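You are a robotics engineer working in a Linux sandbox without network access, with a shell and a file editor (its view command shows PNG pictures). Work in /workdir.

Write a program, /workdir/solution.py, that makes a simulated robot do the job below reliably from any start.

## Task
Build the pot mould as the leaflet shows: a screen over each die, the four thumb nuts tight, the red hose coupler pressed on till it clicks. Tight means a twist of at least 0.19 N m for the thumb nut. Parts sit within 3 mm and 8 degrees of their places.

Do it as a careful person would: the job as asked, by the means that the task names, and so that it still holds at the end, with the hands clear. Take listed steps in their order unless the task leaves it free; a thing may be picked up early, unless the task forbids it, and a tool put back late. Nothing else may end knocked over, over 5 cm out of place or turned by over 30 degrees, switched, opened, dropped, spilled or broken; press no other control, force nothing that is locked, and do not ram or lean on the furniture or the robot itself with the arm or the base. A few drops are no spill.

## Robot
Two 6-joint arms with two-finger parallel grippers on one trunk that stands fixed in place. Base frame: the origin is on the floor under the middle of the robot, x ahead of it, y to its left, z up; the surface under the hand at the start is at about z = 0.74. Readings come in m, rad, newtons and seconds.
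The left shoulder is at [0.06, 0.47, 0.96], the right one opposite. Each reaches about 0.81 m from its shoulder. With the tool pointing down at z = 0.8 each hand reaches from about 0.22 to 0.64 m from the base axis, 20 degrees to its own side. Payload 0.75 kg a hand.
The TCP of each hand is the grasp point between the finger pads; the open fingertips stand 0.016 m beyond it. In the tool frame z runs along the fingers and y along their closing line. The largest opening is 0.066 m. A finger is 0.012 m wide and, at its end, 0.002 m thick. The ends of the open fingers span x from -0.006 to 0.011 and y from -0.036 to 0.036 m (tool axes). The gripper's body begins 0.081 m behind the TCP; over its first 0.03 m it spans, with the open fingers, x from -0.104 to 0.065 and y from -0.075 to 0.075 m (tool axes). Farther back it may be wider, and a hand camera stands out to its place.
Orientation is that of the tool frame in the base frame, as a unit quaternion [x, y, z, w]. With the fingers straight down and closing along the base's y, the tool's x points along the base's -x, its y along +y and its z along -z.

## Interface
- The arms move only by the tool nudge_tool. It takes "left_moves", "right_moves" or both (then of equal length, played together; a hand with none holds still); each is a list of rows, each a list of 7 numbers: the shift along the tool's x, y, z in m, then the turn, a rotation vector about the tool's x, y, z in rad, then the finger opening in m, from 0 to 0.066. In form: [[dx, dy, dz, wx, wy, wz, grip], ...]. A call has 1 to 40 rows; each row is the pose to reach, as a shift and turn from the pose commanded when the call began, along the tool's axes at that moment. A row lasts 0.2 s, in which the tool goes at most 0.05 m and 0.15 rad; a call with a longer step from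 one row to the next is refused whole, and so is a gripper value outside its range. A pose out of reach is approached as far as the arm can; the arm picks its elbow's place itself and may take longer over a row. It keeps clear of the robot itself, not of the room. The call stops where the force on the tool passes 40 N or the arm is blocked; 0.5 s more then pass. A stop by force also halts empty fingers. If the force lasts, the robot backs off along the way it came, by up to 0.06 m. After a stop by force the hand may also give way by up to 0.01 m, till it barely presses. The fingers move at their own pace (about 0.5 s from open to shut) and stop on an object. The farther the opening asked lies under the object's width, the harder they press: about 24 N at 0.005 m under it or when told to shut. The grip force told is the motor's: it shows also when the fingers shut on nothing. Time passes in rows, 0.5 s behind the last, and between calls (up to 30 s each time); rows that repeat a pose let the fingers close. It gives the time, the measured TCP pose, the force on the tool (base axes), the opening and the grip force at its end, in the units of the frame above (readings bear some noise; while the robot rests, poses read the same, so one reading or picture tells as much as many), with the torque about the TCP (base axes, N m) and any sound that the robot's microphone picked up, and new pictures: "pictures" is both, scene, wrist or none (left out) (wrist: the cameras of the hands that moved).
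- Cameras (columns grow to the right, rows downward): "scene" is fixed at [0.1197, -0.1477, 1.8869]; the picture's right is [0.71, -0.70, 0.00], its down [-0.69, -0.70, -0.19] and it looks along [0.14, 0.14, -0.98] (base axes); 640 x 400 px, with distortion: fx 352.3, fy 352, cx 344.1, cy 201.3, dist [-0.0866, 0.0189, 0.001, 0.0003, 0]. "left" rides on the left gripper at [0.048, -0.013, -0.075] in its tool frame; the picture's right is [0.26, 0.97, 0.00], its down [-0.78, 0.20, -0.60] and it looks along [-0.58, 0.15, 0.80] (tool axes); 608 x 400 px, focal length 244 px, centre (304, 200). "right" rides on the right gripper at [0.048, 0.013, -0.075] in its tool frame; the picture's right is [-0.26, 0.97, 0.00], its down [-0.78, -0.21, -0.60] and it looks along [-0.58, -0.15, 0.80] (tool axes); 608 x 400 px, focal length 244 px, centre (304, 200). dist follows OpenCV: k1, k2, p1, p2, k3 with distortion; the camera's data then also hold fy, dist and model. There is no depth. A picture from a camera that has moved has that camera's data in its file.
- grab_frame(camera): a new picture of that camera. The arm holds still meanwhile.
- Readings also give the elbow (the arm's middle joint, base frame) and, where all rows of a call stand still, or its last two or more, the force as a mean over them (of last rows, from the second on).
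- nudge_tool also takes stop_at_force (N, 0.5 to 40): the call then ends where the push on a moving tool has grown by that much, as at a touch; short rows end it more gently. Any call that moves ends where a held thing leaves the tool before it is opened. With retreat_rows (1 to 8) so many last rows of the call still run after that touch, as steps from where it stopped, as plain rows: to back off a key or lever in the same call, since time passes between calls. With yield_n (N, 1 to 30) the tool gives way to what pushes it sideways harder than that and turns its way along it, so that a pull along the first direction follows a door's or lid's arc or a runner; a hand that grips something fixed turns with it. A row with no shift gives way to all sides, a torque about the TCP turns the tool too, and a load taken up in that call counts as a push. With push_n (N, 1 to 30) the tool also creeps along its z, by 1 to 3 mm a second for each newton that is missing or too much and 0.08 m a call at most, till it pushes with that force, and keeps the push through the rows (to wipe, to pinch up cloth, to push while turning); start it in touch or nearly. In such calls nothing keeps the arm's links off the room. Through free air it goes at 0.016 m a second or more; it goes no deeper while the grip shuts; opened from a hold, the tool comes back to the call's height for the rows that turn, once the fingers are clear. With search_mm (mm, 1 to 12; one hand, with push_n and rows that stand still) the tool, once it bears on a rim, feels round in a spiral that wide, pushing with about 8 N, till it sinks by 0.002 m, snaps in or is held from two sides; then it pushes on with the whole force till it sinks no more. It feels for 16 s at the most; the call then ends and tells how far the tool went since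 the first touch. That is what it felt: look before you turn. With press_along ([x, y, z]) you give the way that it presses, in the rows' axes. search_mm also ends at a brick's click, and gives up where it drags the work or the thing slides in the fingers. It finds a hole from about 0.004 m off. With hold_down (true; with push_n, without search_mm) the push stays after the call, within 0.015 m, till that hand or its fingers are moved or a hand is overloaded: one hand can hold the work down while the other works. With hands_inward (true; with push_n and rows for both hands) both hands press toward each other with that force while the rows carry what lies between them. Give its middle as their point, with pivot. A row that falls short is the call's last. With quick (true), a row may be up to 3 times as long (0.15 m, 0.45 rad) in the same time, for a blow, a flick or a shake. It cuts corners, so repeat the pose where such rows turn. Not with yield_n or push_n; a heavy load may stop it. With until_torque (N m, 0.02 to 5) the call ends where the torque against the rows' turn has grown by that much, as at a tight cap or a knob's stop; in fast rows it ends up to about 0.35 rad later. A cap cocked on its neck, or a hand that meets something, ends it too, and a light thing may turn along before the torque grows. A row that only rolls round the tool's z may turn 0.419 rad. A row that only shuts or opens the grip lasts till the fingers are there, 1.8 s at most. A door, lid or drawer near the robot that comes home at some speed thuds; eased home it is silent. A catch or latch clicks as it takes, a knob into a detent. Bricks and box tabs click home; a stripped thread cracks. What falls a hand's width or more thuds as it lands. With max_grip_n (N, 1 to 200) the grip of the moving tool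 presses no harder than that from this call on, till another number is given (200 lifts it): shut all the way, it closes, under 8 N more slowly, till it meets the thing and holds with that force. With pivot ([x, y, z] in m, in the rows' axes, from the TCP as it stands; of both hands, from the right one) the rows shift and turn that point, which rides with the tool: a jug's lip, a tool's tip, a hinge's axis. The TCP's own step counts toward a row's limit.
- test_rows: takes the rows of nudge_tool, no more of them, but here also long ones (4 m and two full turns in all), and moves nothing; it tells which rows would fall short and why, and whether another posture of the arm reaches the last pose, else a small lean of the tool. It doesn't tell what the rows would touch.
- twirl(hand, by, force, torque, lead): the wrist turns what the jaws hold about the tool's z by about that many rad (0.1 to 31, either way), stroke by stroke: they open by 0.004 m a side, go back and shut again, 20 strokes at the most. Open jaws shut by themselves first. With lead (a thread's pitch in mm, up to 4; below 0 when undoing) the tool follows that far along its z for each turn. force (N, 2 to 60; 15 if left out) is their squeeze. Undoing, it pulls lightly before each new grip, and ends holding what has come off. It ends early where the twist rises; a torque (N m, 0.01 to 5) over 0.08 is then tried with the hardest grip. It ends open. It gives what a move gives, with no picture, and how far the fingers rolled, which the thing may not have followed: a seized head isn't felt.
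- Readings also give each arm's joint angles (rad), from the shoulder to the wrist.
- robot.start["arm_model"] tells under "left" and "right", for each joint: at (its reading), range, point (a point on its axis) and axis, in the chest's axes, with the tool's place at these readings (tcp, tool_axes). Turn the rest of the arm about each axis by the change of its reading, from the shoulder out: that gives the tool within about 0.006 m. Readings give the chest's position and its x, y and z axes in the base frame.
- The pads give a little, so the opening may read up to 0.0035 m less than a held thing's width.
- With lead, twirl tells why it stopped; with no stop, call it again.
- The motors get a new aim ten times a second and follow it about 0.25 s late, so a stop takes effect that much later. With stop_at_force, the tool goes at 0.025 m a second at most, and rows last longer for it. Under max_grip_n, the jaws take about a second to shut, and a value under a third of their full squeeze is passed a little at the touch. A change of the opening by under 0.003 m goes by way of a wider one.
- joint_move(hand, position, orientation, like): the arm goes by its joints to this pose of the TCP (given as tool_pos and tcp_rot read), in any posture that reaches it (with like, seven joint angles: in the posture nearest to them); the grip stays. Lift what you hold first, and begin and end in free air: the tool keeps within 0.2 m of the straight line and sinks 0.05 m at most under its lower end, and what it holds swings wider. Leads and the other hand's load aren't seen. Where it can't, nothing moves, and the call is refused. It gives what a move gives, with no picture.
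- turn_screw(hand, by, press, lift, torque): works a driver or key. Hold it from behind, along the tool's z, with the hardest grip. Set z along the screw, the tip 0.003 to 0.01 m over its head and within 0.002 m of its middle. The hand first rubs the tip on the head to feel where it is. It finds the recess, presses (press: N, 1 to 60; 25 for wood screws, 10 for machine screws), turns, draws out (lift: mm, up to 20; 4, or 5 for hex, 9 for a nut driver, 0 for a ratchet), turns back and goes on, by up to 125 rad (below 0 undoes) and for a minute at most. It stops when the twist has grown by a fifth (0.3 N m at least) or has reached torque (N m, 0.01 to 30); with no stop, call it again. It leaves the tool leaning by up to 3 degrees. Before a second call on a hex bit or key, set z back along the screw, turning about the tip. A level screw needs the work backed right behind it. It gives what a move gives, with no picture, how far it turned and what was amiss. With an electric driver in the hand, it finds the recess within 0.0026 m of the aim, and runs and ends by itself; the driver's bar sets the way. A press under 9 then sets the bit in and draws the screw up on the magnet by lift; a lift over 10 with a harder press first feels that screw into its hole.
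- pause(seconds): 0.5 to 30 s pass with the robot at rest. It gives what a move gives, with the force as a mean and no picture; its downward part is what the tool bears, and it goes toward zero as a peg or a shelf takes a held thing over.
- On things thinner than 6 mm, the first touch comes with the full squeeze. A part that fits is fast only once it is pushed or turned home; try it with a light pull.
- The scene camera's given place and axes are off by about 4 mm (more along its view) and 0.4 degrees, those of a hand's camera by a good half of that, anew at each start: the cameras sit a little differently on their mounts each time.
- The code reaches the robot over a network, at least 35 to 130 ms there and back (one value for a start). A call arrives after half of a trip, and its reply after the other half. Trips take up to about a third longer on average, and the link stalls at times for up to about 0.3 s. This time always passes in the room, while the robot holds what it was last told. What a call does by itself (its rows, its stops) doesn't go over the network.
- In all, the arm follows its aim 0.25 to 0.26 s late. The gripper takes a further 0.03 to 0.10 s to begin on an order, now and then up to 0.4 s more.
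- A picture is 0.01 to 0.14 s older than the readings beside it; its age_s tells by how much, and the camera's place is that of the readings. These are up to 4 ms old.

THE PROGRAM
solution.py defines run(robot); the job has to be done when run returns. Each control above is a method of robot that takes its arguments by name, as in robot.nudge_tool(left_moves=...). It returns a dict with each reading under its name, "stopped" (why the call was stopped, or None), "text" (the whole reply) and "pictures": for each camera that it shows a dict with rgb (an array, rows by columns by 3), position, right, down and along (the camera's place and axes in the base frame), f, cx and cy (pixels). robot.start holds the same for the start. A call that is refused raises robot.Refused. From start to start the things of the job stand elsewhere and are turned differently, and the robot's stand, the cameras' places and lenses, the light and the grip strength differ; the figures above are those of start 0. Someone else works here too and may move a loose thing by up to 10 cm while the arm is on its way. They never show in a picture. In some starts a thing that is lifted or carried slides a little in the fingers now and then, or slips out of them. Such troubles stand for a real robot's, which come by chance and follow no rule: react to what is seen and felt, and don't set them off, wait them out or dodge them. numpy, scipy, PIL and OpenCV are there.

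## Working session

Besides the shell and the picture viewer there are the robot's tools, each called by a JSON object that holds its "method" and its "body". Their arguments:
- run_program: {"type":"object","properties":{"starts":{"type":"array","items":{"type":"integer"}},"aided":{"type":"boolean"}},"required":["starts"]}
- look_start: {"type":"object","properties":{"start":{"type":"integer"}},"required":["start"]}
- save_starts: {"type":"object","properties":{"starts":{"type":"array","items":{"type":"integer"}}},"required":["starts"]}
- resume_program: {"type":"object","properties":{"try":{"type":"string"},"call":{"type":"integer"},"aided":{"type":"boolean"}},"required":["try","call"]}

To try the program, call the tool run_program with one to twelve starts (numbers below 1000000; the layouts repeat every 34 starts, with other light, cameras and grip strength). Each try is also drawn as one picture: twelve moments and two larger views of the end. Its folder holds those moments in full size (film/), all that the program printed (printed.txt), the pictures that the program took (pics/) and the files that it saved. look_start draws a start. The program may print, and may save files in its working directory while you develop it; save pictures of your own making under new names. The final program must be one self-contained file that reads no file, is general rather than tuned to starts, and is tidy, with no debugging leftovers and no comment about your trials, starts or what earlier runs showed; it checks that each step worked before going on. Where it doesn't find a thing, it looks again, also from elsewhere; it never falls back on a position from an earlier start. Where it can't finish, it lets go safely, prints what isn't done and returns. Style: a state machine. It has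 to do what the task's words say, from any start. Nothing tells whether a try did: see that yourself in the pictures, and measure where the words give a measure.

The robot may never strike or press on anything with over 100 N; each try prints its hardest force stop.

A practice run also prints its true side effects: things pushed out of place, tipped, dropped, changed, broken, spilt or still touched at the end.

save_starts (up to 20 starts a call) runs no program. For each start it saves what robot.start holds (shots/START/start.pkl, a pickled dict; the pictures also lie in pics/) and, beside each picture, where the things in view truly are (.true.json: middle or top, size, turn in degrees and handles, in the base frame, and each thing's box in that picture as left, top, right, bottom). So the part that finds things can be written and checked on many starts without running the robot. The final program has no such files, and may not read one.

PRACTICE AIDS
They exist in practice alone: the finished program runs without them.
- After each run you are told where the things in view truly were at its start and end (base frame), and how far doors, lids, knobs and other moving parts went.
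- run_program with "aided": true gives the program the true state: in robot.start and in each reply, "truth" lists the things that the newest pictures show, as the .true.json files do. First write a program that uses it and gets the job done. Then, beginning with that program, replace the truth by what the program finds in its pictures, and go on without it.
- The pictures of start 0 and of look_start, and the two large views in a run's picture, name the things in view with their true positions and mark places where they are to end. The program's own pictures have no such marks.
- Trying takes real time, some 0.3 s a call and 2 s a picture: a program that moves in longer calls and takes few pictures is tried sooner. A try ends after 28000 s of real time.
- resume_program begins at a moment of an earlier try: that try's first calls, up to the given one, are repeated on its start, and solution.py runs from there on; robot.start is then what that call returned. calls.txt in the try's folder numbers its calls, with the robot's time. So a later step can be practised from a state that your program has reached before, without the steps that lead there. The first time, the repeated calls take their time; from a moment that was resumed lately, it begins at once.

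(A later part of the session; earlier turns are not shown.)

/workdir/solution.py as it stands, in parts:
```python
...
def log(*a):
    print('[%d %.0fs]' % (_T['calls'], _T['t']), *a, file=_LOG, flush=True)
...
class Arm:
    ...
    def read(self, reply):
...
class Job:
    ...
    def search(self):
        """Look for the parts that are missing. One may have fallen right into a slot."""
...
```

{"method": "run_program", "body": {"starts": [302,303,304,305,306,307,308,309,310,311,312,313], "aided": true}}

```text
start 302: the program ran to its end; ended at 2183 s after 1403 calls; force stops 0; side effects: none; picture: runs/042_start302/film.png
truly, at the start (base frame, m): round die middle [0.466, 0.26, 0.757], turned 74.0 degrees; round screen middle [0.64, -0.127, 0.758], turned -51.0 degrees; round die middle [0.55, 0.168, 0.757], turned 69.0 degrees; round screen middle [0.475, -0.523, 0.758], turned 91.0 degrees; round die middle [0.384, 0.118, 0.757], turned -28.0 degrees; round screen middle [0.388, -0.469, 0.758], turned 50.0 degrees; round-hole clamp bar middle [0.663, 0.386, 0.745], turned -15.0 degrees; square die middle [0.316, 0.369, 0.757], turned -96.0 degrees; square screen middle [0.322, -0.123, 0.758], turned 125.0 degrees; square die middle [0.409, 0.4, 0.757], turned 81.0 degrees; square screen middle [0.321, -0.215, 0.758], turned 148.0 degrees; square die middle [0.635, 0.171, 0.757], turned -126.0 degrees; square screen middle [0.707, -0.281, 0.758], turned -105.0 degrees; square-hole clamp bar middle [0.536, -0.35, 0.745], turned -92.0 degrees; thumb nut middle [0.367, -0.054, 0.754], turned 117.0 degrees; thumb nut middle [0.313, 0.008, 0.754], turned -138.0 degrees
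truly, at the end (base frame, m): round screen middle [0.527, -0.02, 0.79], turned -36.0 degrees; round screen middle [0.526, 0.039, 0.79], turned 92.0 degrees; round screen middle [0.527, -0.08, 0.79], turned -178.0 degrees; round-hole clamp bar middle [0.526, -0.02, 0.779], turned -90.0 degrees; square screen middle [0.463, -0.02, 0.79], turned 90.0 degrees; square screen middle [0.462, -0.08, 0.79], turned -180.0 degrees; square screen middle [0.463, 0.04, 0.79], turned 0.0 degrees; square-hole clamp bar middle [0.462, -0.021, 0.779], turned -90.0 degrees; thumb nut middle [0.527, 0.096, 0.798], turned 69.0 degrees; thumb nut middle [0.527, -0.136, 0.798], turned -91.0 degrees; thumb nut middle [0.463, 0.096, 0.798], turned -85.0 degrees; thumb nut middle [0.463, -0.136, 0.798], turned 178.0 degrees; hose coupler middle [0.589, -0.02, 0.787], turned 95.0 degrees
grasp, round die: it is not as it seemed from above
grasp, round screen: the right arm fell short: stopped in row 7 (right hand): the held thing left the tool; the commanded pose is now the measured one
The mould is built.

start 303: the program ran to its end; ended at 2037 s after 1381 calls; force stops 0; side effects: none; picture: runs/042_start303/film.png
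truly, at the start (base frame, m): round die middle [0.623, 0.333, 0.757], turned 178.0 degrees; round screen middle [0.616, -0.1, 0.758], turned 99.0 degrees; round die middle [0.316, 0.179, 0.757], turned 135.0 degrees; round screen middle [0.443, -0.297, 0.758], turned 130.0 degrees; round die middle [0.318, 0.421, 0.757], turned 133.0 degrees; round screen middle [0.592, -0.358, 0.758], turned 77.0 degrees; round-hole clamp bar middle [0.62, 0.452, 0.745], turned 3.0 degrees; square die middle [0.5, 0.364, 0.757], turned 62.0 degrees; square screen middle [0.353, -0.166, 0.758], turned -60.0 degrees; square die middle [0.616, 0.182, 0.757], turned 86.0 degrees; square screen middle [0.475, -0.448, 0.758], turned 112.0 degrees; square die middle [0.431, 0.261, 0.757], turned -39.0 degrees; square screen middle [0.359, -0.45, 0.758], turned -123.0 degrees; square-hole clamp bar middle [0.643, -0.231, 0.745], turned -15.0 degrees; thumb nut middle [0.496, 0.295, 0.754], turned -115.0 degrees; thumb nut middle [0.441, 0.372, 0.754], turned -31.0 degrees
truly, at the end (base frame, m): round screen middle [0.528, 0.02, 0.79], turned 99.0 degrees; round screen middle [0.527, 0.141, 0.79], turned -109.0 degrees; round screen middle [0.527, 0.08, 0.79], turned -178.0 degrees; round-hole clamp bar middle [0.528, 0.081, 0.779], turned -90.0 degrees; square screen middle [0.464, 0.08, 0.79], turned 0.0 degrees; square screen middle [0.464, 0.02, 0.79], turned -90.0 degrees; square screen middle [0.463, 0.14, 0.79], turned 0.0 degrees; square-hole clamp bar middle [0.464, 0.08, 0.779], turned 90.0 degrees; thumb nut middle [0.527, 0.196, 0.798], turned 7.0 degrees; thumb nut middle [0.463, 0.196, 0.798], turned 41.0 degrees; thumb nut middle [0.463, -0.036, 0.798], turned 65.0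 degrees; thumb nut middle [0.527, -0.036, 0.798], turned 75.0 degrees; hose coupler middle [0.589, 0.08, 0.787], turned 114.0 degrees
The mould is built.

start 304: the program ran to its end; ended at 2167 s after 1451 calls; force stops 0; side effects: none; picture: runs/042_start304/film.png
truly, at the start (base frame, m): round die middle [0.395, 0.31, 0.757], turned 46.0 degrees; round screen middle [0.318, -0.107, 0.758], turned 120.0 degrees; round die middle [0.369, 0.01, 0.757], turned -85.0 degrees; round screen middle [0.356, -0.424, 0.758], turned -4.0 degrees; round die middle [0.61, 0.333, 0.757], turned -113.0 degrees; round screen middle [0.76, -0.347, 0.758], turned 57.0 degrees; round-hole clamp bar middle [0.537, 0.347, 0.745], turned -89.0 degrees; square die middle [0.29, 0.107, 0.757], turned 168.0 degrees; square screen middle [0.344, -0.194, 0.758], turned 96.0 degrees; square die middle [0.388, 0.439, 0.757], turned -50.0 degrees; square screen middle [0.309, -0.335, 0.758], turned -104.0 degrees; square die middle [0.351, 0.215, 0.757], turned -175.0 degrees; square screen middle [0.427, -0.272, 0.758], turned -176.0 degrees; square-hole clamp bar middle [0.516, -0.369, 0.745], turned -87.0 degrees; thumb nut middle [0.299, 0.345, 0.754], turned 176.0 degrees; thumb nut middle [0.37, 0.074, 0.754], turned 92.0 degrees
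truly, at the end (base frame, m): round screen middle [0.526, -0.02, 0.79], turned 149.0 degrees; round screen middle [0.527, -0.08, 0.79], turned 100.0 degrees; round screen middle [0.527, 0.04, 0.79], turned 102.0 degrees; round-hole clamp bar middle [0.526, -0.019, 0.779], turned -90.0 degrees; square screen middle [0.462, 0.04, 0.79], turned 90.0 degrees; square screen middle [0.463, -0.08, 0.79], turned -90.0 degrees; square screen middle [0.463, -0.02, 0.79], turned 180.0 degrees; square-hole clamp bar middle [0.462, -0.02, 0.779], turned -90.0 degrees; thumb nut middle [0.463, -0.136, 0.798], turned -8.0 degrees; thumb nut middle [0.527, -0.136, 0.798], turned 100.0 degrees; thumb nut middle [0.463, 0.096, 0.798], turned -116.0 degrees; thumb nut middle [0.527, 0.096, 0.798], turned 107.0 degrees; hose coupler middle [0.589, -0.02, 0.787], turned 127.0 degrees
The mould is built.

start 305: the program ran to its end; ended at 2039 s after 1301 calls; force stops 0; side effects: none; picture: runs/042_start305/film.png
truly, at the start (base frame, m): round die middle [0.366, 0.231, 0.757], turned 106.0 degrees; round screen middle [0.597, -0.192, 0.758], turned -101.0 degrees; round die middle [0.373, 0.458, 0.757], turned 175.0 degrees; round screen middle [0.355, -0.189, 0.758], turned -80.0 degrees; round die middle [0.621, 0.228, 0.757], turned 165.0 degrees; round screen middle [0.33, -0.4, 0.758], turned -62.0 degrees; round-hole clamp bar middle [0.537, 0.31, 0.745], turned -94.0 degrees; square die middle [0.374, 0.312, 0.757], turned 177.0 degrees; square screen middle [0.467, -0.226, 0.758], turned -120.0 degrees; square die middle [0.422, 0.39, 0.757], turned -116.0 degrees; square screen middle [0.42, -0.559, 0.758], turned -75.0 degrees; square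 die middle [0.316, -0.096, 0.757], turned -35.0 degrees; square screen middle [0.424, -0.313, 0.758], turned 79.0 degrees; square-hole clamp bar middle [0.58, -0.37, 0.745], turned -100.0 degrees; thumb nut middle [0.58, -0.087, 0.754], turned -80.0 degrees; thumb nut middle [0.312, -0.033, 0.754], turned -160.0 degrees
truly, at the end (base frame, m): round screen middle [0.527, -0.021, 0.79], turned -56.0 degrees; round screen middle [0.527, 0.039, 0.79], turned -126.0 degrees; round screen middle [0.527, -0.081, 0.79], turned -137.0 degrees; round-hole clamp bar middle [0.526, -0.02, 0.779], turned -90.0 degrees; square screen middle [0.463, -0.02, 0.79], turned 0.0 degrees; square screen middle [0.462, -0.081, 0.79], turned 0.0 degrees; square screen middle [0.463, 0.04, 0.79], turned 90.0 degrees; square-hole clamp bar middle [0.462, -0.02, 0.779], turned -90.0 degrees; thumb nut middle [0.527, -0.136, 0.798], turned 13.0 degrees; thumb nut middle [0.527, 0.096, 0.798], turned 130.0 degrees; thumb nut middle [0.463, 0.096, 0.798], turned 174.0 degrees; thumb nut middle [0.463, -0.136, 0.798], turned 41.0 degrees; hose coupler middle [0.589, -0.02, 0.787], turned 160.0 degrees
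The mould is built.

start 306: the program ran to its end; ended at 2083 s after 1304 calls; force stops 0; side effects: none; picture: runs/042_start306/film.png
truly, at the start (base frame, m): round die middle [0.597, 0.214, 0.757], turned -51.0 degrees; round screen middle [0.287, -0.46, 0.758], turned -173.0 degrees; round die middle [0.383, 0.383, 0.757], turned 14.0 degrees; round screen middle [0.456, -0.393, 0.758], turned -97.0 degrees; round die middle [0.273, 0.328, 0.757], turned -56.0 degrees; round screen middle [0.369, -0.38, 0.758], turned 140.0 degrees; round-hole clamp bar middle [0.595, 0.442, 0.745], turned -138.0 degrees; square die middle [0.473, 0.249, 0.757], turned -3.0 degrees; square screen middle [0.356, -0.195, 0.758], turned 74.0 degrees; square die middle [0.348, 0.555, 0.757], turned -160.0 degrees; square screen middle [0.276, -0.222, 0.758], turned -72.0 degrees; square die middle [0.405, 0.266, 0.757], turned 105.0 degrees; square screen middle [0.276, -0.365, 0.758], turned -99.0 degrees; square-hole clamp bar middle [0.575, -0.225, 0.745], turned -69.0 degrees; thumb nut middle [0.33, 0.239, 0.754], turned -40.0 degrees; thumb nut middle [0.335, 0.06, 0.754], turned 40.0 degrees
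truly, at the end (base frame, m): round screen middle [0.477, 0.09, 0.79], turned -23.0 degrees; round screen middle [0.478, 0.031, 0.79], turned 7.0 degrees; round screen middle [0.477, -0.03, 0.79], turned -95.0 degrees; round-hole clamp bar middle [0.478, 0.03, 0.779], turned 90.0 degrees; square screen middle [0.414, 0.031, 0.79], turned 180.0 degrees; square screen middle [0.413, -0.03, 0.79], turned 0.0 degrees; square screen middle [0.414, 0.09, 0.79], turned 90.0 degrees; square-hole clamp bar middle [0.413, 0.031, 0.779], turned -90.0 degrees; thumb nut middle [0.413, 0.146, 0.798], turned 22.0 degrees; thumb nut middle [0.477, -0.086, 0.798], turned -3.0 degrees; thumb nut middle [0.477, 0.146, 0.798], turned 93.0 degrees; thumb nut middle [0.413, -0.086, 0.798], turned -10.0 degrees; hose coupler middle [0.539, 0.03, 0.787], turned 20.0 degrees
grasp, round die: the left arm fell short: stopped in row 7 (left hand): the held thing left the tool; the commanded pose is now the measured one
The mould is built.

start 307: the program ran to its end; ended at 2022 s after 1317 calls; force stops 0; side effects: none; picture: runs/042_start307/film.png
truly, at the start (base frame, m): round die middle [0.5, 0.42, 0.757], turned 117.0 degrees; round screen middle [0.374, -0.286, 0.758], turned -129.0 degrees; round die middle [0.523, 0.323, 0.757], turned 167.0 degrees; round screen middle [0.626, -0.334, 0.758], turned 55.0 degrees; round die middle [0.495, 0.19, 0.757], turned -19.0 degrees; round screen middle [0.417, -0.556, 0.758], turned -159.0 degrees; round-hole clamp bar middle [0.626, 0.29, 0.745], turned 73.0 degrees; square die middle [0.326, 0.159, 0.757], turned -11.0 degrees; square screen middle [0.32, -0.033, 0.758], turned -157.0 degrees; square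 die middle [0.402, 0.226, 0.757], turned 63.0 degrees; square screen middle [0.454, -0.423, 0.758], turned -65.0 degrees; square die middle [0.632, 0.021, 0.757], turned -47.0 degrees; square screen middle [0.354, -0.418, 0.758], turned -129.0 degrees; square-hole clamp bar middle [0.544, -0.351, 0.745], turned -89.0 degrees; thumb nut middle [0.409, -0.101, 0.754], turned 112.0 degrees; thumb nut middle [0.305, 0.044, 0.754], turned 35.0 degrees
truly, at the end (base frame, m): round screen middle [0.526, -0.08, 0.79], turned -39.0 degrees; round screen middle [0.527, -0.02, 0.79], turned 115.0 degrees; round screen middle [0.526, 0.04, 0.79], turned -24.0 degrees; round-hole clamp bar middle [0.526, -0.02, 0.779], turned 90.0 degrees; square screen middle [0.463, -0.02, 0.79], turned -90.0 degrees; square screen middle [0.463, 0.04, 0.79], turned 90.0 degrees; square screen middle [0.463, -0.081, 0.79], turned 0.0 degrees; square-hole clamp bar middle [0.462, -0.021, 0.779], turned -90.0 degrees; thumb nut middle [0.527, -0.136, 0.798], turned -142.0 degrees; thumb nut middle [0.527, 0.096, 0.798], turned 19.0 degrees; thumb nut middle [0.463, 0.096, 0.798], turned 51.0 degrees; thumb nut middle [0.463, -0.136, 0.798], turned -12.0 degrees; hose coupler middle [0.589, -0.02, 0.787], turned 89.0 degrees
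grasp, thumb nut: it is not as it seemed from above
The mould is built.

start 308: the program ran to its end; ended at 2131 s after 1385 calls; force stops 0; side effects: none; picture: runs/042_start308/film.png
truly, at the start (base frame, m): round die middle [0.328, 0.224, 0.757], turned -15.0 degrees; round screen middle [0.663, 0.072, 0.758], turned 78.0 degrees; round die middle [0.364, 0.453, 0.757], turned 67.0 degrees; round screen middle [0.375, 0.011, 0.758], turned 114.0 degrees; round die middle [0.404, 0.237, 0.757], turned -28.0 degrees; round screen middle [0.45, -0.312, 0.758], turned 126.0 degrees; round-hole clamp bar middle [0.654, 0.407, 0.745], turned -168.0 degrees; square die middle [0.369, 0.57, 0.757], turned -124.0 degrees; square screen middle [0.438, -0.225, 0.758], turned -166.0 degrees; square die middle [0.345, 0.321, 0.757], turned -52.0 degrees; square screen middle [0.35, -0.177, 0.758], turned -95.0 degrees; square die middle [0.588, 0.307, 0.757], turned -157.0 degrees; square screen middle [0.353, -0.272, 0.758], turned 6.0 degrees; square-hole clamp bar middle [0.585, -0.263, 0.745], turned 116.0 degrees; thumb nut middle [0.518, 0.297, 0.754], turned -11.0 degrees; thumb nut middle [0.44, -0.114, 0.754], turned -91.0 degrees
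truly, at the end (base frame, m): round screen middle [0.528, 0.081, 0.79], turned 108.0 degrees; round screen middle [0.528, 0.019, 0.79], turned 68.0 degrees; round screen middle [0.527, 0.141, 0.79], turned 139.0 degrees; round-hole clamp bar middle [0.528, 0.08, 0.779], turned 90.0 degrees; square screen middle [0.464, 0.02, 0.79], turned -179.0 degrees; square screen middle [0.463, 0.079, 0.79], turned 0.0 degrees; square screen middle [0.463, 0.139, 0.79], turned 90.0 degrees; square-hole clamp bar middle [0.464, 0.08, 0.779], turned -90.0 degrees; thumb nut middle [0.463, 0.196, 0.798], turned 1.0 degrees; thumb nut middle [0.527, -0.036, 0.798], turned 145.0 degrees; thumb nut middle [0.527, 0.196, 0.798], turned 35.0 degrees; thumb nut middle [0.463, -0.036, 0.798], turned -95.0 degrees; hose coupler middle [0.589, 0.08, 0.787], turned -44.0 degrees
locate, square screen: it is not where it was
The mould is built.

start 309: the program ran to its end; ended at 2134 s after 1338 calls; force stops 0; side effects: none; picture: runs/042_start309/film.png
truly, at the start (base frame, m): round die middle [0.373, 0.092, 0.757], turned -51.0 degrees; round screen middle [0.481, -0.217, 0.758], turned -153.0 degrees; round die middle [0.444, 0.326, 0.757], turned -83.0 degrees; round screen middle [0.374, -0.313, 0.758], turned 87.0 degrees; round die middle [0.307, 0.5, 0.757], turned 60.0 degrees; round screen middle [0.372, -0.401, 0.758], turned 139.0 degrees; round-hole clamp bar middle [0.559, 0.38, 0.745], turned -84.0 degrees; square die middle [0.385, 0.184, 0.757], turned -108.0 degrees; square screen middle [0.335, -0.232, 0.758], turned -64.0 degrees; square die middle [0.419, 0.562, 0.757], turned -116.0 degrees; square screen middle [0.376, -0.027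, 0.758], turned -177.0 degrees; square die middle [0.378, 0.438, 0.757], turned -167.0 degrees; square screen middle [0.374, -0.138, 0.758], turned -104.0 degrees; square-hole clamp bar middle [0.606, -0.263, 0.745], turned 94.0 degrees; thumb nut middle [0.325, 0.383, 0.754], turned -141.0 degrees; thumb nut middle [0.637, 0.313, 0.754], turned 6.0 degrees
truly, at the end (base frame, m): round screen middle [0.528, 0.031, 0.79], turned -84.0 degrees; round screen middle [0.528, -0.03, 0.79], turned 176.0 degrees; round screen middle [0.527, 0.09, 0.79], turned -133.0 degrees; round-hole clamp bar middle [0.528, 0.03, 0.779], turned -90.0 degrees; square screen middle [0.464, 0.09, 0.79], turned 90.0 degrees; square screen middle [0.463, 0.031, 0.79], turned -180.0 degrees; square screen middle [0.463, -0.03, 0.79], turned -90.0 degrees; square-hole clamp bar middle [0.464, 0.031, 0.779], turned 90.0 degrees; thumb nut middle [0.463, 0.146, 0.798], turned -10.0 degrees; thumb nut middle [0.527, 0.146, 0.798], turned 71.0 degrees; thumb nut middle [0.463, -0.086, 0.798], turned -87.0 degrees; thumb nut middle [0.527, -0.086, 0.798], turned 45.0 degrees; hose coupler middle [0.589, 0.03, 0.787], turned 72.0 degrees
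The mould is built.

start 310: the program ran to its end; ended at 2035 s after 1405 calls; force stops 0; side effects: none; picture: runs/042_start310/film.png
truly, at the start (base frame, m): round die middle [0.345, 0.45, 0.757], turned -120.0 degrees; round screen middle [0.644, -0.455, 0.758], turned 52.0 degrees; round die middle [0.464, 0.236, 0.757], turned 81.0 degrees; round screen middle [0.443, -0.439, 0.758], turned -84.0 degrees; round die middle [0.368, 0.305, 0.757], turned 53.0 degrees; round screen middle [0.55, -0.52, 0.758], turned -34.0 degrees; round-hole clamp bar middle [0.614, 0.325, 0.745], turned -126.0 degrees; square die middle [0.332, 0.167, 0.757], turned -143.0 degrees; square screen middle [0.511, -0.337, 0.758], turned 141.0 degrees; square die middle [0.38, -0.066, 0.757], turned 26.0 degrees; square screen middle [0.328, -0.343, 0.758], turned -16.0 degrees; square die middle [0.311, -0.181, 0.757], turned 81.0 degrees; square screen middle [0.399, -0.558, 0.758], turned 147.0 degrees; square-hole clamp bar middle [0.621, -0.25, 0.745], turned 104.0 degrees; thumb nut middle [0.38, 0.064, 0.754], turned -154.0 degrees; thumb nut middle [0.582, 0.098, 0.754], turned 119.0 degrees
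truly, at the end (base frame, m): round screen middle [0.527, -0.01, 0.79], turned 128.0 degrees; round screen middle [0.526, -0.129, 0.79], turned -82.0 degrees; round screen middle [0.527, -0.069, 0.79], turned -18.0 degrees; round-hole clamp bar middle [0.526, -0.07, 0.779], turned 90.0 degrees; square screen middle [0.463, -0.01, 0.79], turned -90.0 degrees; square screen middle [0.463, -0.13, 0.79], turned 90.0 degrees; square screen middle [0.463, -0.07, 0.79], turned -180.0 degrees; square-hole clamp bar middle [0.462, -0.071, 0.779], turned 90.0 degrees; thumb nut middle [0.463, 0.046, 0.798], turned -160.0 degrees; thumb nut middle [0.527, 0.046, 0.798], turned 36.0 degrees; thumb nut middle [0.463, -0.186, 0.798], turned -40.0 degrees; thumb nut middle [0.527, -0.186, 0.798], turned -34.0 degrees; hose coupler middle [0.589, -0.07, 0.787], turned 165.0 degrees
grasp, round screen: the right arm fell short: stopped in row 7 (right hand): the held thing left the tool; the commanded pose is now the measured one
The mould is built.

start 311: the program ran to its end; ended at 2052 s after 1320 calls; force stops 0; side effects: none; picture: runs/042_start311/film.png
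truly, at the start (base frame, m): round die middle [0.615, 0.232, 0.757], turned 129.0 degrees; round screen middle [0.418, -0.174, 0.758], turned -19.0 degrees; round die middle [0.367, 0.408, 0.757], turned -71.0 degrees; round screen middle [0.331, -0.157, 0.758], turned -85.0 degrees; round die middle [0.363, 0.505, 0.757], turned -159.0 degrees; round screen middle [0.472, -0.438, 0.758], turned 104.0 degrees; round-hole clamp bar middle [0.522, 0.345, 0.745], turned -89.0 degrees; square die middle [0.475, 0.524, 0.757], turned 115.0 degrees; square screen middle [0.353, -0.493, 0.758], turned 180.0 degrees; square die middle [0.393, 0.238, 0.757], turned -147.0 degrees; square screen middle [0.334, -0.262, 0.758], turned -156.0 degrees; square die middle [0.313, 0.26, 0.757], turned 76.0 degrees; square screen middle [0.388, -0.354, 0.758], turned 7.0 degrees; square-hole clamp bar middle [0.6, -0.389, 0.745], turned 115.0 degrees; thumb nut middle [0.305, 0.352, 0.754], turned -148.0 degrees; thumb nut middle [0.412, -0.095, 0.754], turned -167.0 degrees
truly, at the end (base frame, m): round screen middle [0.528, -0.031, 0.79], turned 41.0 degrees; round screen middle [0.527, 0.03, 0.79], turned -40.0 degrees; round screen middle [0.528, 0.09, 0.79], turned 134.0 degrees; round-hole clamp bar middle [0.528, 0.03, 0.779], turned -90.0 degrees; square screen middle [0.463, 0.09, 0.79], turned -90.0 degrees; square screen middle [0.463, -0.03, 0.79], turned 180.0 degrees; square screen middle [0.464, 0.03, 0.79], turned 0.0 degrees; square-hole clamp bar middle [0.464, 0.031, 0.779], turned -90.0 degrees; thumb nut middle [0.463, 0.146, 0.798], turned -4.0 degrees; thumb nut middle [0.527, -0.086, 0.798], turned 166.0 degrees; thumb nut middle [0.527, 0.146, 0.798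], turned 20.0 degrees; thumb nut middle [0.463, -0.086, 0.798], turned -178.0 degrees; hose coupler middle [0.589, 0.03, 0.787], turned 11.0 degrees
The mould is built.

start 312: the program ran to its end; ended at 2149 s after 1422 calls; force stops 0; side effects: none; picture: runs/042_start312/film.png
truly, at the start (base frame, m): round die middle [0.326, -0.083, 0.757], turned 118.0 degrees; round screen middle [0.651, -0.442, 0.758], turned -71.0 degrees; round die middle [0.548, 0.123, 0.757], turned -9.0 degrees; round screen middle [0.421, -0.44, 0.758], turned 72.0 degrees; round die middle [0.343, 0.055, 0.757], turned -32.0 degrees; round screen middle [0.347, -0.519, 0.758], turned -170.0 degrees; round-hole clamp bar middle [0.66, 0.343, 0.745], turned 105.0 degrees; square die middle [0.396, 0.404, 0.757], turned -29.0 degrees; square screen middle [0.633, -0.269, 0.758], turned 158.0 degrees; square die middle [0.533, 0.22, 0.757], turned -165.0 degrees; square screen middle [0.45, -0.584, 0.758], turned -17.0 degrees; square die middle [0.453, 0.306, 0.757], turned 140.0 degrees; square screen middle [0.437, -0.355, 0.758], turned 78.0 degrees; square-hole clamp bar middle [0.519, -0.395, 0.745], turned 88.0 degrees; thumb nut middle [0.389, 0.234, 0.754], turned 148.0 degrees; thumb nut middle [0.619, 0.011, 0.754], turned 133.0 degrees
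truly, at the end (base frame, m): round screen middle [0.528, -0.07, 0.79], turned -27.0 degrees; round screen middle [0.527, -0.011, 0.79], turned 57.0 degrees; round screen middle [0.526, -0.13, 0.79], turned 160.0 degrees; round-hole clamp bar middle [0.527, -0.07, 0.779], turned 90.0 degrees; square screen middle [0.463, -0.011, 0.79], turned -90.0 degrees; square screen middle [0.463, -0.13, 0.79], turned 0.0 degrees; square screen middle [0.463, -0.07, 0.79], turned 90.0 degrees; square-hole clamp bar middle [0.463, -0.07, 0.779], turned 90.0 degrees; thumb nut middle [0.463, 0.046, 0.798], turned 174.0 degrees; thumb nut middle [0.527, 0.046, 0.798], turned 83.0 degrees; thumb nut middle [0.527, -0.186, 0.798], turned 59.0 degrees; thumb nut middle [0.463, -0.186, 0.798], turned -65.0 degrees; hose coupler middle [0.589, -0.07, 0.787], turned 144.0 degrees
The mould is built.

start 313: the program ran to its end; ended at 2070 s after 1334 calls; force stops 0; side effects: none; picture: runs/042_start313/film.png
truly, at the start (base frame, m): round die middle [0.52, 0.206, 0.757], turned 89.0 degrees; round screen middle [0.506, -0.282, 0.758], turned 124.0 degrees; round die middle [0.499, 0.273, 0.757], turned -91.0 degrees; round screen middle [0.41, -0.332, 0.758], turned -120.0 degrees; round die middle [0.321, 0.299, 0.757], turned 112.0 degrees; round screen middle [0.279, -0.553, 0.758], turned -126.0 degrees; round-hole clamp bar middle [0.504, 0.433, 0.745], turned 27.0 degrees; square die middle [0.605, -0.013, 0.757], turned 54.0 degrees; square screen middle [0.285, -0.45, 0.758], turned 128.0 degrees; square die middle [0.337, 0.454, 0.757], turned -166.0 degrees; square screen middle [0.3, -0.253, 0.758], turned -60.0 degrees; square die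 middle [0.301, 0.383, 0.757], turned -145.0 degrees; square screen middle [0.39, -0.489, 0.758], turned 169.0 degrees; square-hole clamp bar middle [0.601, -0.396, 0.745], turned 5.0 degrees; thumb nut middle [0.393, 0.213, 0.754], turned -138.0 degrees; thumb nut middle [0.348, 0.148, 0.754], turned -61.0 degrees
truly, at the end (base frame, m): round screen middle [0.477, -0.02, 0.79], turned 138.0 degrees; round screen middle [0.477, 0.039, 0.79], turned -150.0 degrees; round screen middle [0.477, -0.08, 0.79], turned -156.0 degrees; round-hole clamp bar middle [0.477, -0.02, 0.779], turned -90.0 degrees; square screen middle [0.413, -0.079, 0.79], turned 90.0 degrees; square screen middle [0.413, 0.04, 0.79], turned -90.0 degrees; square screen middle [0.413, -0.02, 0.79], turned -90.0 degrees; square-hole clamp bar middle [0.413, -0.019, 0.779], turned 90.0 degrees; thumb nut middle [0.413, -0.136, 0.798], turned -125.0 degrees; thumb nut middle [0.413, 0.096, 0.798], turned -121.0 degrees; thumb nut middle [0.477, -0.136, 0.798], turned -36.0 degrees; thumb nut middle [0.477, 0.096, 0.798], turned 108.0 degrees; hose coupler middle [0.539, -0.02, 0.787], turned 100.0 degrees
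grasp, round die: it is not as it seemed from above
The mould is built.
```

```bash
cd /workdir && cp dev/good_041.py solution.py && python3 - <<'EOF'
import glob,re,numpy as np
allv=[];raw=[]
for d in sorted(glob.glob('runs/042_start*')):
    L=open(d+'/log.txt').read().split('\n')
    sess=[];cur=None
    for l in L:
        if l.endswith('] TIGHTEN'): cur=[];sess.append(cur)
        m=re.search(r'twist (-?[\d.]+) .* M \[(.*?)\]',l)
        if m and cur is not None: cur.append((float(m[1]),float(m[2].split()[2])))
    pk=[max(s) for s in sess if s]
    allv+=[p[0] for p in pk[-4:]];raw+=[p[1] for p in pk[-4:]]
    clicks=[l for l in L if 'heard' in l and ('snap' in l or 'click' in l)]
    print(d[-3:],len(sess),[p[0] for p in pk],'clicks',len(clicks))
print('last round: twist above running min %.2f median %.2f max %.2f; raw min %.2f'%(min(allv),np.median(allv),max(allv),min(raw)))
EOF
grep -h "heard" runs/042_start*/log.txt | sed 's/.*heard/heard/' | cut -c1-110 | sed 's/[0-9.]\+/N/g' | sort | uniq -c | sort -rn | head
```

```text
302 8 [0.3, 0.35, 0.31, 0.36, 0.4, 0.38, 0.37, 0.35] clicks 1
303 8 [0.33, 0.37, 0.34, 0.28, 0.39, 0.46, 0.38, 0.35] clicks 1
304 8 [0.35, 0.33, 0.41, 0.26, 0.56, 0.56, 0.52, 0.49] clicks 1
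305 8 [0.36, 0.27, 0.33, 0.32, 0.33, 0.26, 0.33, 0.29] clicks 1
306 8 [0.25, 0.39, 0.38, 0.46, 0.5, 0.51, 0.35, 0.58] clicks 1
307 8 [0.35, 0.29, 0.43, 0.32, 0.42, 0.42, 0.36, 0.52] clicks 1
308 8 [0.39, 0.52, 0.43, 0.34, 0.47, 0.48, 0.43, 0.45] clicks 1
309 8 [0.32, 0.25, 0.27, 0.22, 0.32, 0.3, 0.26, 0.28] clicks 1
310 8 [0.46, 0.42, 0.33, 0.26, 0.47, 0.52, 0.41, 0.48] clicks 1
311 8 [0.43, 0.33, 0.25, 0.29, 0.39, 0.52, 0.39, 0.38] clicks 1
312 8 [0.36, 0.32, 0.28, 0.43, 0.51, 0.45, 0.32, 0.34] clicks 1
313 8 [0.26, 0.31, 0.3, 0.35, 0.33, 0.31, 0.37, 0.36] clicks 1
last round: twist above running min 0.26 median 0.39 max 0.58; raw min 0.32
     12 heard': 'snap'}
```

```bash
cd /workdir && sed -n 1,20p solution.py && awk '/^# The world/,/^# Planning/' solution.py | head -0; grep -n "^# " solution.py | grep -v "^[0-9]*:# ---"
```

```text
"""Build the pot mould with two arms."""

from copy import copy
from dataclasses import dataclass, replace
from enum import Enum, auto
from functools import cached_property
from itertools import groupby, product

import cv2
import numpy as np
from scipy.spatial.transform import Rotation

MM = 0.001
DEG = np.pi / 180
UP = np.array([0.0, 0.0, 1.0])
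TABLE = 0.74


# ---------------------------------------------------------------------------------------------
# Poses
20:# Poses
99:# Shapes: convex solids whose edges are matched against pictures
205:# The kit (sizes in mm)
307:# One finger in the tool frame, y counted from its pad: its outline as the hand's camera sees it,
308:# and convex pieces that cover it.
353:# Pictures and edge matching
579:# Finding things
679:# Arms
690:# How far an arm may differ from its readings: shoulder place and tilt, joint zeros, link lengths,
691:# sag of the three lifting joints, the hand's seat on the wrist, and a stray that is new in each posture.
917:# What is believed about the cameras, the arms and the things
1416:# Planning: which arm takes which part, how, and by which way
1424:# Joint angles that a planned pose keeps within, and the stretch before them over which it grows costly.
1810:# The job
```

```bash
cd /workdir && sed -n 915,1414p solution.py
```

```text
# ---------------------------------------------------------------------------------------------
# What is believed about the cameras, the arms and the things
# ---------------------------------------------------------------------------------------------

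NEAR = 0.27         # from how far a hand's camera tells the kinds apart for sure
CONVINCING = 0.66   # a fit so good that no freer one is tried
REST_HEADINGS = (1.0, 1.45, 1.9)


def least_merit(family):
    """How well a part must fit to count as found. Steel stands out little from the table."""
    return 0.43 if family in ("screen", "coupler") else 0.5


class Belief:
    """The joint covariance of everything that is estimated; each owner keeps its own mean."""

    def __init__(self):
        self.covariance = np.zeros((0, 0))

    def add(self, spread):
        block = np.arange(len(spread)) + len(self.covariance)
        self.covariance = np.pad(self.covariance, (0, len(spread)))
        self.loosen(block, np.diag(np.square(spread)))
        return block

    def loosen(self, block, covariance):
        self.covariance[np.ix_(block, block)] += covariance

    def reset(self, block, covariance):
        self.covariance[block] = self.covariance[:, block] = 0
        self.loosen(block, covariance)


class SceneCamera:
    def __init__(self, robot, belief):
        self.robot = robot
        self.given = Picture(robot.start["pictures"]["scene"]).frame
        self.block = belief.add([4 * MM, 4 * MM, 8 * MM] + [0.35 * DEG] * 3)
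        self.errors = np.zeros(6)
        self.held = None

    def camera_frame(self, errors):
        return nudged(self.given, errors)

    def picture(self):
        picture = Picture(self.robot.grab_frame(camera="scene")["pictures"]["scene"])
        picture.frame = self.camera_frame(self.errors)
        return picture


class Thing:
    """A part. Its `frame` is in the base frame, or in the tool's while an arm holds it."""

    def __init__(self, kind, frame, block):
        self.kind, self.frame, self.block = kind, frame, block
        self.sure = False                   # has its kind been checked from near by?
        self.lead = 0.0                     # by how much that kind has fitted better than the other
        self.strayed = False                # may it have fallen?
        self.slot = None
        self.quality = self.share = 0.0     # in the last picture
        self.unseen = 0                     # pictures since it last showed well
        self.failures = 0

    @property
    def place(self):
        return self.frame[:3, 3]

    @property
    def middle(self):
        return self.kind.middle(self.frame)

    @property
    def propped(self):
        return self.kind.propped(self.frame)

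    @property
    def toppled(self):
        return self.kind.toppled(self.frame)


class World:
    """Tracks the things and calibrates arms and cameras on them, with one Kalman filter."""

    def __init__(self, robot):
        self.belief = Belief()
        self.arms = [Arm(robot, side, self.belief) for side in ("left", "right")]
        self.scene = SceneCamera(robot, self.belief)
        self.rests = {arm: self.folded_postures(arm) for arm in self.arms}
        self.prior = self.belief.covariance.copy()
        self.start_over()

    def start_over(self):
        """Know nothing that pictures have shown."""
        self.belief.covariance = self.prior.copy()
        for camera in (*self.arms, self.scene):
            camera.errors[:] = 0
        self.things = []
        self.plate = self.leaflet = self.rim = self.table = None
        self.traces = {}        # for each family, where a part of it was last lost
        self.misgrasps = []     # the tool's poses at which taking a part has failed

    def folded_postures(self, arm):
        """The joint angles at which the arm may rest, first those that hide least from the scene camera."""
        def hidden_share(joints):
            tip, wrist = apply(arm.forward(joints), np.outer((0, -HAND), UP))
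            elbow = wrist - FOREARM * rot_z(joints[0])[:, 0]
            links = np.vstack([np.linspace(wrist, end, 6) for end in (tip, elbow)]) - eye
            return (np.linalg.norm(np.cross(sights[:, None], links), axis=2).min(1) < 0.06).mean()
        eye = self.scene.given[:3, 3]
        sights = TABLE_MIDDLE - eye
        sights /= np.linalg.norm(sights, axis=1)[:, None]
        postures = [np.array([arm.sign * heading, -0.45, 1.9, 0, 1.6, 0]) for heading in REST_HEADINGS]
        return sorted(postures, key=lambda joints: hidden_share(joints) + 0.1 * abs(joints[0]))

    def add(self, sighting):
        thing = Thing(sighting.kind, sighting.frame, self.belief.add(np.zeros(6)))
        thing.strayed = thing.kind.family in self.traces
        thing.lead = 0.05 * thing.toppled
        self.things.append(thing)
        self.put(thing, sighting.frame, resting_freedom(thing.kind, sighting.frame, 20 * MM))
        return thing

    def put(self, thing, frame, covariance):
        thing.frame = frame
        self.belief.reset(thing.block, covariance)

    def standing(self):
        return [thing for thing in self.things if all(thing is not arm.held for arm in self.arms)]

    def loose(self):
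        return [thing for thing in self.standing() if thing is not self.plate and not thing.slot]

    def seat(self, slot):
        return self.plate.frame @ slot.frame

    def mark_table(self):
        """Take the area that the things span as known to be table."""
        feet = np.vstack([apply(thing.frame, thing.kind.shape.corners)[:, :2] for thing in self.standing()])
        self.rim = cv2.convexHull(np.float32(feet))
        spots = np.insert(WORK_AREA[::5, ::5].reshape(-1, 2), 2, TABLE, axis=1)
        self.table = [spot for spot in spots if self.bears([spot])]

    def bears(self, points):
        return all(cv2.pointPolygonTest(self.rim, (float(x), float(y)), False) > 0 for x, y, _ in points)

    @staticmethod
    def relative(camera, picture, thing):
        return inverse(camera.mount if thing is camera.held else picture.frame) @ thing.frame

    def in_view(self, camera, picture):
        """The things that may show in the picture, with their poses in the camera's frame."""
        found = {}
        for thing in self.standing():
            relative = self.relative(camera, picture, thing)
            corners = apply(relative, thing.kind.shape.corners)
            pixels = picture.project(corners[corners[:, 2] > 0.01])
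            if ((pixels > 0) & (pixels < picture.size)).all(1).any():
                found[thing] = relative
        if camera.held:
            found[camera.held] = self.relative(camera, picture, camera.held)
        return found

    @staticmethod
    def screens(view, thing=None):
        """The shapes in view that may hide the thing, or all of them."""
        def overlaps(other):
            a, b = view[thing][:3, 3], view[other][:3, 3]
            widths = sum(1.3 * np.hypot(t.kind.radius, t.kind.height) / norm(view[t][:3, 3]) for t in (thing, other))
            return norm(a / norm(a) - b / norm(b)) < widths
        return [(other.kind.shape, relative) for other, relative in view.items()
                if other is not thing and (thing is None or overlaps(other))]

    def contours(self, camera, picture):
        view = self.in_view(camera, picture)
        farthest = np.inf if camera is self.scene else 0.5
        found = {}
        for thing, relative in view.items():
            if norm(relative[:3, 3]) < farthest:
                contour = Contour(picture, thing.kind.shape, relative, self.screens(view, thing))
                if contour.amount > 6:
                    found[thing] = contour
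        return found

    def turned_onto_edges(self, camera, picture, reach):
        """Camera poses, turned by up to `reach`, at which the contours lie best on edges."""
        contours = self.contours(camera, picture)
        shifts = np.float32(level_grid(reach * picture.focal[0], 2)[:, :2])
        side = round(len(shifts) ** 0.5)
        found = []
        for roll in level_grid(reach, 1.2 * DEG)[:, 0][:2 * int(np.ceil(reach / (1.2 * DEG))) + 1]:
            frame, total = picture.frame @ pose(rot=rot_z(roll)), np.zeros(len(shifts))
            for thing, contour in contours.items():
                if thing is not camera.held:
                    pixels = np.float32(picture.project(apply(inverse(frame) @ thing.frame, contour.points)))
                    flat = np.float32((pixels - picture.centre) / picture.focal)
                    moved = pixels[:, None] + shifts + flat[:, None] * (flat @ shifts.T)[..., None]
                    total += contour.scores(moved) * contour.amount
            total = cv2.GaussianBlur(total.reshape(side, side), (0, 0), 1).ravel()
            right, down = shifts[total.argmax()] / picture.focal
            found.append((total.max(), frame @ pose(rot=rot_of((down, -right, 0)))))
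        return [frame for _, frame in sorted(found, key=lambda entry: -entry[0])[:3]]

    def camera_rates(self, camera):
        """How the camera's pose changes with each entry of the belief."""
        frame = camera.camera_frame(camera.errors)
        rates = np.zeros((6, len(self.belief.covariance)))
        for index, unit in zip(camera.block, np.eye(len(camera.block))):
            rates[:, index] = between(frame, camera.camera_frame(camera.errors + 1e-5 * unit)) / 1e-5
        return rates

    def turn_doubt(self, camera):
        """How far the camera may be turned from its believed pose, seen from the plate."""
        frame = camera.camera_frame(camera.errors)
        rates = self.camera_rates(camera)[3:]
        rates[:, self.plate.block[3:]] -= frame[:3, :3].T @ self.plate.frame[:3, :3]
        return np.sqrt(np.linalg.eigvalsh(rates @ self.belief.covariance @ rates.T)[-1])

    def update(self, camera, picture):
        """Fit all that is believed to the picture."""
        for thing in self.things:
            thing.quality = thing.share = 0.0
            thing.unseen += 1
        frame = picture.frame = camera.camera_frame(camera.errors)
        covariance, rates, doubt = self.belief.covariance, self.camera_rates(camera), self.turn_doubt(camera)
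        starts = [frame]
        if doubt > 0.6 * DEG and camera is not self.scene:
            starts += self.turned_onto_edges(camera, picture, min(3 * doubt, 10 * DEG))
        gain = covariance @ rates.T @ np.linalg.inv(rates @ covariance @ rates.T)
        fits = [Fit(self, camera, picture, rates, gain @ between(frame, start)) for start in starts]
        max(fits, key=lambda fit: fit.merit).commit()

    def screens_of(self, camera, picture, thing):
        return self.screens({**self.in_view(camera, picture), thing: self.relative(camera, picture, thing)}, thing)

    def seek_held(self, arm, picture):
        """Find the held part in the picture, also if it has slid, swung or twisted in the fingers."""
        thing, tool = arm.held, picture.frame @ inverse(arm.mount)
        shape, covariance = thing.kind.shape, held_freedom(thing.kind, thing.frame)
        frame, quality, _ = fit_alone(picture, shape, tool @ thing.frame, covariance)
        starts = [tool @ turned(thing.frame, PINCH, rot_y(swing * DEG))
                  for swing in range(-24, 25, 3 if thing.kind.family == "bar" else 8)]
        if thing.kind.folds == 4 and abs(thing.frame[1, :2]).min() > 0.1:
            starts += [tool @ thing.frame @ pose(rot=rot_z(twist * DEG)) for twist in range(-45, 45, 3)]
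        offsets = level_grid(10 * MM, 1 * MM)[:, (0, 2, 1)] @ tool[:3, :3].T
        fits = [fit_alone(picture, shape, start, held_freedom(thing.kind, inverse(tool) @ start))
                for start in sweep(picture, shape, starts, offsets, keep=3)]
        frame, best, _ = max(fits + [(frame, quality + 0.08, 1)], key=lambda fit: fit[1])
        moved = between(tool @ thing.frame, frame)
        if best <= Fit.GOOD:
            return False
        if best > quality + 0.08 or norm(moved[:3]) > 1.5 * MM:
            self.put(thing, inverse(tool) @ frame, held_freedom(thing.kind, inverse(tool) @ frame))
        else:
            self.belief.loosen(thing.block, covariance / 16)
        return True

    def gaps(self, points, but=None):
        """How far each point is, at least, from the things that stand about."""
        gaps = np.full(len(points), 0.03)
        for thing in self.standing():
            near = np.hypot(*(points - thing.middle).T[:2]) < thing.kind.radius + 0.04
            if thing is not but and near.any():
                gaps[near] = np.minimum(gaps[near], thing.kind.shape.gaps(apply(inverse(thing.frame), points[near])))
        return gaps

    def proppings(self, picture, kind, frame, thing):
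        """The poses, along the line of sight through `frame`, in which a part comes to touch another thing."""
        if kind.family == "bar":
            return bar_poses(picture, kind, kind.middle(frame))
        middle, rots = kind.middle(frame), np.array(kind.tumbles())
        sight = (middle - picture.frame[:3, 3]) / norm(middle - picture.frame[:3, 3])
        outline = kind.shape.samples[::len(kind.shape.samples) // 90, :3] - kind.height / 2 * UP
        points, middles = outline @ rots.transpose(0, 2, 1), np.tile(middle - 0.08 * sight, (len(rots), 1))
        for _ in range(8):
            placed = points + middles[:, None]
            gaps = self.gaps(placed.reshape(-1, 3), thing).reshape(len(rots), -1).min(1)
            middles += np.outer(np.minimum(gaps, placed[..., 2].min(1) - TABLE), sight)
        return [pose(middle, rot) @ pose(-kind.height / 2 * UP)
                for middle, rot, gap in zip(middles, rots, gaps) if gap < 15 * MM]

    def likelihood(self, kind, frame, thing):
        """How readily a part is believed to be of this kind and to lie so. A freer fit has to be a better one."""
        others = [other for other in self.things if other.kind is kind and other is not thing]
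        count = COUNTS[kind.family] / len(kinds_of(kind.family))
        if sum(other.slot is not None for other in others) >= count:
            return 0.0
        credit = 0.9 if sum(other.sure for other in others) >= count else 1.0
        if not kind.propped(frame):
            return credit * (0.92 if kind.toppled(frame) else 1.0)
        points = apply(frame, kind.shape.samples[::3, :3])
        touches = abs(self.gaps(points, thing).min()) < 6 * MM and points[:, 2].min() > TABLE - 6 * MM
        return credit * (0.85 if touches else 0.6)

    def matches(self, picture, kind, starts, offsets, screens, least_share, thing=None):
        """The sightings that come of fitting a part from the best in each stretch of these poses."""
        stretches = np.array_split(starts, 1 if kind.family == "bar" else min(1 + len(starts) // 12, 5))
        starts = [frame for stretch in stretches for frame in sweep(picture, kind.shape, stretch, offsets, screens, 2)]
        for frame in with_lookalikes(kind, starts):
            for reaches in [(8, 6, 5, 5, 4, 4)] * int(kind.propped(frame)) + [(4, 3, 3, 2, 2, 1.5)]:
                frame, quality, share = fit_alone(
                    picture, kind.shape, frame, resting_freedom(kind, frame, 8 * MM), screens, reaches)
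            yield Sighting(kind, frame, quality * min(share / least_share, 1) * self.likelihood(kind, frame, thing))

    def seek_standing(self, camera, picture, thing):
        """Find a loose part in the picture round its believed pose, and tell round from square.

        One that is hidden from here counts as found if it was seen a moment ago.
        """
        def attempt(kind, starts):
            for fit in self.matches(picture, kind, starts, offsets, screens, 0.3, thing):
                fit.merit -= thing.lead * (kind is not thing.kind)
                fits[kind] = likeliest([fits[kind], fit])
        screens, offsets = self.screens_of(camera, picture, thing), level_grid(15 * MM, 1.25 * MM)
        if Contour(picture, thing.kind.shape, self.relative(camera, picture, thing), screens).share < 0.3:
            return thing.unseen < 3
        fits = {kind: Sighting(kind, thing.frame, 0.0) for kind in kinds_of(thing.kind.family)}
        for kind in fits:
            yaws = range(-4, 5) if kind.folds == 2 else range(-45, 45, 9) if kind.folds else [0]
            attempt(kind, [turned(thing.frame, thing.middle, rot_z(yaw * DEG)) for yaw in yaws])
            if thing.toppled or thing.propped or thing.strayed and not thing.sure:
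                attempt(kind, kind.rests(np.r_[thing.middle[:2], TABLE], toppled=True))
        if (thing.strayed or thing.propped) and likeliest(fits.values()).merit < CONVINCING:
            offsets = level_grid(14 * MM, 2 * MM)
            for kind in fits:
                attempt(kind, self.proppings(picture, kind, thing.frame, thing))
        best = likeliest(fits.values())
        if best.merit < least_merit(best.kind.family):
            return False
        thing.kind, thing.sure = best.kind, norm(thing.place - picture.frame[:3, 3]) < NEAR
        thing.lead = min(best.merit - min(fit.merit for fit in fits.values()), 0.08)
        self.put(thing, best.frame, resting_freedom(best.kind, best.frame, 8 * MM))
        return True

    def lacking(self):
        """The families of which not all parts are known."""
        return [family for family, count in COUNTS.items()
                if sum(thing.kind.family == family for thing in self.things) < count]

    def forget(self, thing, place):
        """Give up a part that is not where it was believed to be; `place` is where to look first."""
        self.things.remove(thing)
        self.traces[thing.kind.family] = place

    def review(self, camera, picture):
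        """Check the loose parts nearby whose kind is not sure or that did not show. True if any was found."""
        found = False
        for thing in self.loose():
            poor = thing.quality < Fit.GOOD
            near = norm(thing.place - picture.frame[:3, 3]) < NEAR + 0.08 * poor
            if near and thing.share > 0.6 and (poor or not thing.sure):
                if self.seek_standing(camera, picture, thing):
                    found = True
                elif thing.quality < 0.3:
                    self.forget(thing, thing.middle)
        return found

    @staticmethod
    def unexplained(picture, view, family, anywhere):
        """The picture with the known things marked; if the family may lie `anywhere`, of slabs only the edges."""
        marked = copy(picture)
        marked.blind, marked.known, marked.slabs = picture.blind.copy(), picture.known.copy(), picture.slabs.copy()
        for thing, relative in view.items():
            broad = anywhere and thing.kind.family != family and (thing.kind.radius > 0.1 or family == "bar")
            for solid in thing.kind.shape.solids:
                mask = marked.slabs if broad and (solid.radius > 30 * MM or family == "bar") else marked.known
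                picture.cover(mask, apply(relative, solid.corners), rim=1)
            if broad and family == "screen":
                edges = Contour(picture, thing.kind.shape, relative, most=2000).points
                for pixel in picture.project(apply(relative, edges)).round().astype(int):
                    cv2.circle(marked.blind, pixel.tolist(), 3, 1, -1)
        return marked

    def identify(self, picture, family, place, screens, anywhere):
        """The part of the family that best explains the picture near a place on the table."""
        def attempt(kind, starts, offsets, screens):
            return [replace(fit, merit=fit.merit * colour_merit(picture, kind, fit.frame))
                    for fit in self.matches(picture, kind, starts, offsets, screens, 0.6)]
        pixel = norm(place - picture.frame[:3, 3]) / picture.focal[0]
        near = level_grid(16 * MM, min(3 * pixel, 2 * MM)), screens
        wide = (level_grid(0.1, 4 * MM), []) if family == "bar" else near
        fits = [fit for kind in kinds_of(family)
                for fit in attempt(kind, kind.rests(place, toppled=family in self.traces), *wide)]
        if anywhere and likeliest(fits).merit < CONVINCING:
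            fits += [fit for kind in kinds_of(family)
                     for fit in attempt(kind, self.proppings(picture, kind, pose(place), None), *near)]
        return likeliest(fits)

    def sightings(self, camera, picture, family, anywhere):
        """What may be parts of the family, the likeliest first: on the table or, `anywhere`, on other things too."""
        view = self.in_view(camera, picture)
        picture = self.unexplained(picture, view, family, anywhere)
        found = []
        for spot in colour_spots(picture, family)[:5 if family in self.traces else None]:
            distance = norm(spot - picture.frame[:3, 3])
            if camera is self.scene or distance < 0.5:
                found.append(self.identify(picture, family, spot, self.screens(view),
                                           anywhere and (distance < 0.35 or family == "bar")))
        return sorted((sighting for sighting in found if sighting.merit), key=lambda sighting: -sighting.merit)

    def discover(self, camera, picture, anywhere):
        """Add the missing parts that the picture shows. True if there are any."""
        count = len(self.things)
        for family in self.lacking():
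            spacing = 0.05 if family == "bar" else 0.022
            for sighting in self.sightings(camera, picture, family, anywhere and family in self.traces):
                least = 0.36 if camera is self.scene else least_merit(family)
                least += 0.05 * sighting.kind.propped(sighting.frame)
                apart = all(norm(sighting.kind.middle(sighting.frame) - thing.middle) > spacing
                            for thing in self.standing() if family != "bar" or thing.kind.family == "bar")
                if sighting.merit > least and apart and family in self.lacking():
                    self.add(sighting)
        return len(self.things) > count

    def look(self, camera, thing=None, anywhere=False):
        """Take a picture and learn from it. With a thing: search for it, and tell if it was found."""
        picture = camera.picture()
        found = thing is not None and (self.seek_held(camera, picture) if thing is camera.held
                                       else self.seek_standing(camera, picture, thing))
        if thing in self.loose() and not found:
            self.forget(thing, thing.middle)
        self.update(camera, picture)
        if camera is self.scene or self.turn_doubt(camera) < 0.3 * DEG:
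            reviewed = camera is not self.scene and self.review(camera, picture)
            if self.discover(camera, picture, anywhere) or reviewed:
                self.update(camera, picture)
        return found and thing in self.things


class Fit:
    """One attempt to explain a picture by a change of all that the world believes."""

    GOOD = 0.4

    def __init__(self, world, camera, picture, camera_rates, change):
        self.world, self.camera, self.picture, self.change = world, camera, picture, change
        picture.frame = self.camera_frame()
        self.contours = world.contours(camera, picture)
        self.rates = {}
        for thing in self.contours:
            rates = -adjoint(inverse(thing.frame) @ picture.frame) @ camera_rates * (thing is not camera.held)
            rates[:, thing.block] = np.eye(6)
            self.rates[thing] = rates
        self.used = list(self.contours)
        for reach in (3, 2) if camera is world.scene else (8, 6, 5, 4, 3, 3, 2):
            self.step(reach)
        self.judge()
        self.used = [thing for thing in self.contours if self.qualities[thing] > self.GOOD * self.leniency(thing)]
        for reach in (2, 1.5):
            self.step(reach)
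        self.judge()

    def leniency(self, thing):
        return 0.6 if thing is self.world.plate else 1.0

    def camera_frame(self):
        return self.camera.camera_frame(self.camera.errors + self.change[self.camera.block])

    def relatives(self, things):
        eye = inverse(self.camera_frame())
        return [(thing, (inverse(self.camera.mount) if thing is self.camera.held else eye)
                 @ nudged(thing.frame, self.change[thing.block])) for thing in things]

    def step(self, reach):
        covariance = self.world.belief.covariance
        self.information, pull = np.zeros_like(covariance), np.zeros(len(covariance))
        for thing, relative in self.relatives(self.used):
            matrix, vector = self.contours[thing].equations(relative, reach)
            rates = self.rates[thing]
            bias = 0.15 * MM + 0.15 * norm(relative[:3, 3]) / self.picture.focal[0]
            sight = relative[:3, :3].T @ relative[:3, 3] / thing.kind.radius
            doubt = np.diag([bias] * 3 + [bias / thing.kind.radius] * 3) ** 2
            doubt[:3, :3] += np.outer(sight, sight) * (bias * 0.7) ** 2
            discount = rates.T @ np.linalg.inv(np.eye(6) + matrix @ doubt)
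            self.information += discount @ matrix @ rates
            pull += discount @ (vector + matrix @ rates @ self.change)
        self.change = np.linalg.solve(np.eye(len(pull)) + covariance @ self.information, covariance @ pull)

    def judge(self):
        self.qualities = {thing: self.contours[thing].quality(relative)
                          for thing, relative in self.relatives(self.contours)}
        amounts = [contour.amount for contour in self.contours.values()]
        self.merit = float(np.dot(amounts, list(self.qualities.values())) / (sum(amounts) + 5))

    def commit(self):
        belief = self.world.belief
        for thing, contour in self.contours.items():
            thing.quality, thing.share = self.qualities[thing], contour.share
            if thing.quality > self.GOOD and thing.share > 0.5:
                thing.unseen = 0
        self.picture.frame = self.camera_frame()
        for owner in (*self.world.arms, self.world.scene):
            owner.errors = owner.errors + self.change[owner.block]
        for thing in self.world.things:
            thing.frame = nudged(thing.frame, self.change[thing.block])
        after = np.linalg.solve(np.eye(len(self.change)) + belief.covariance @ self.information, belief.covariance)
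        belief.covariance = (after + after.T) / 2
```

```bash
cd /workdir && cmp solution.py dev/good_041.py && echo same
```

```text
same
```

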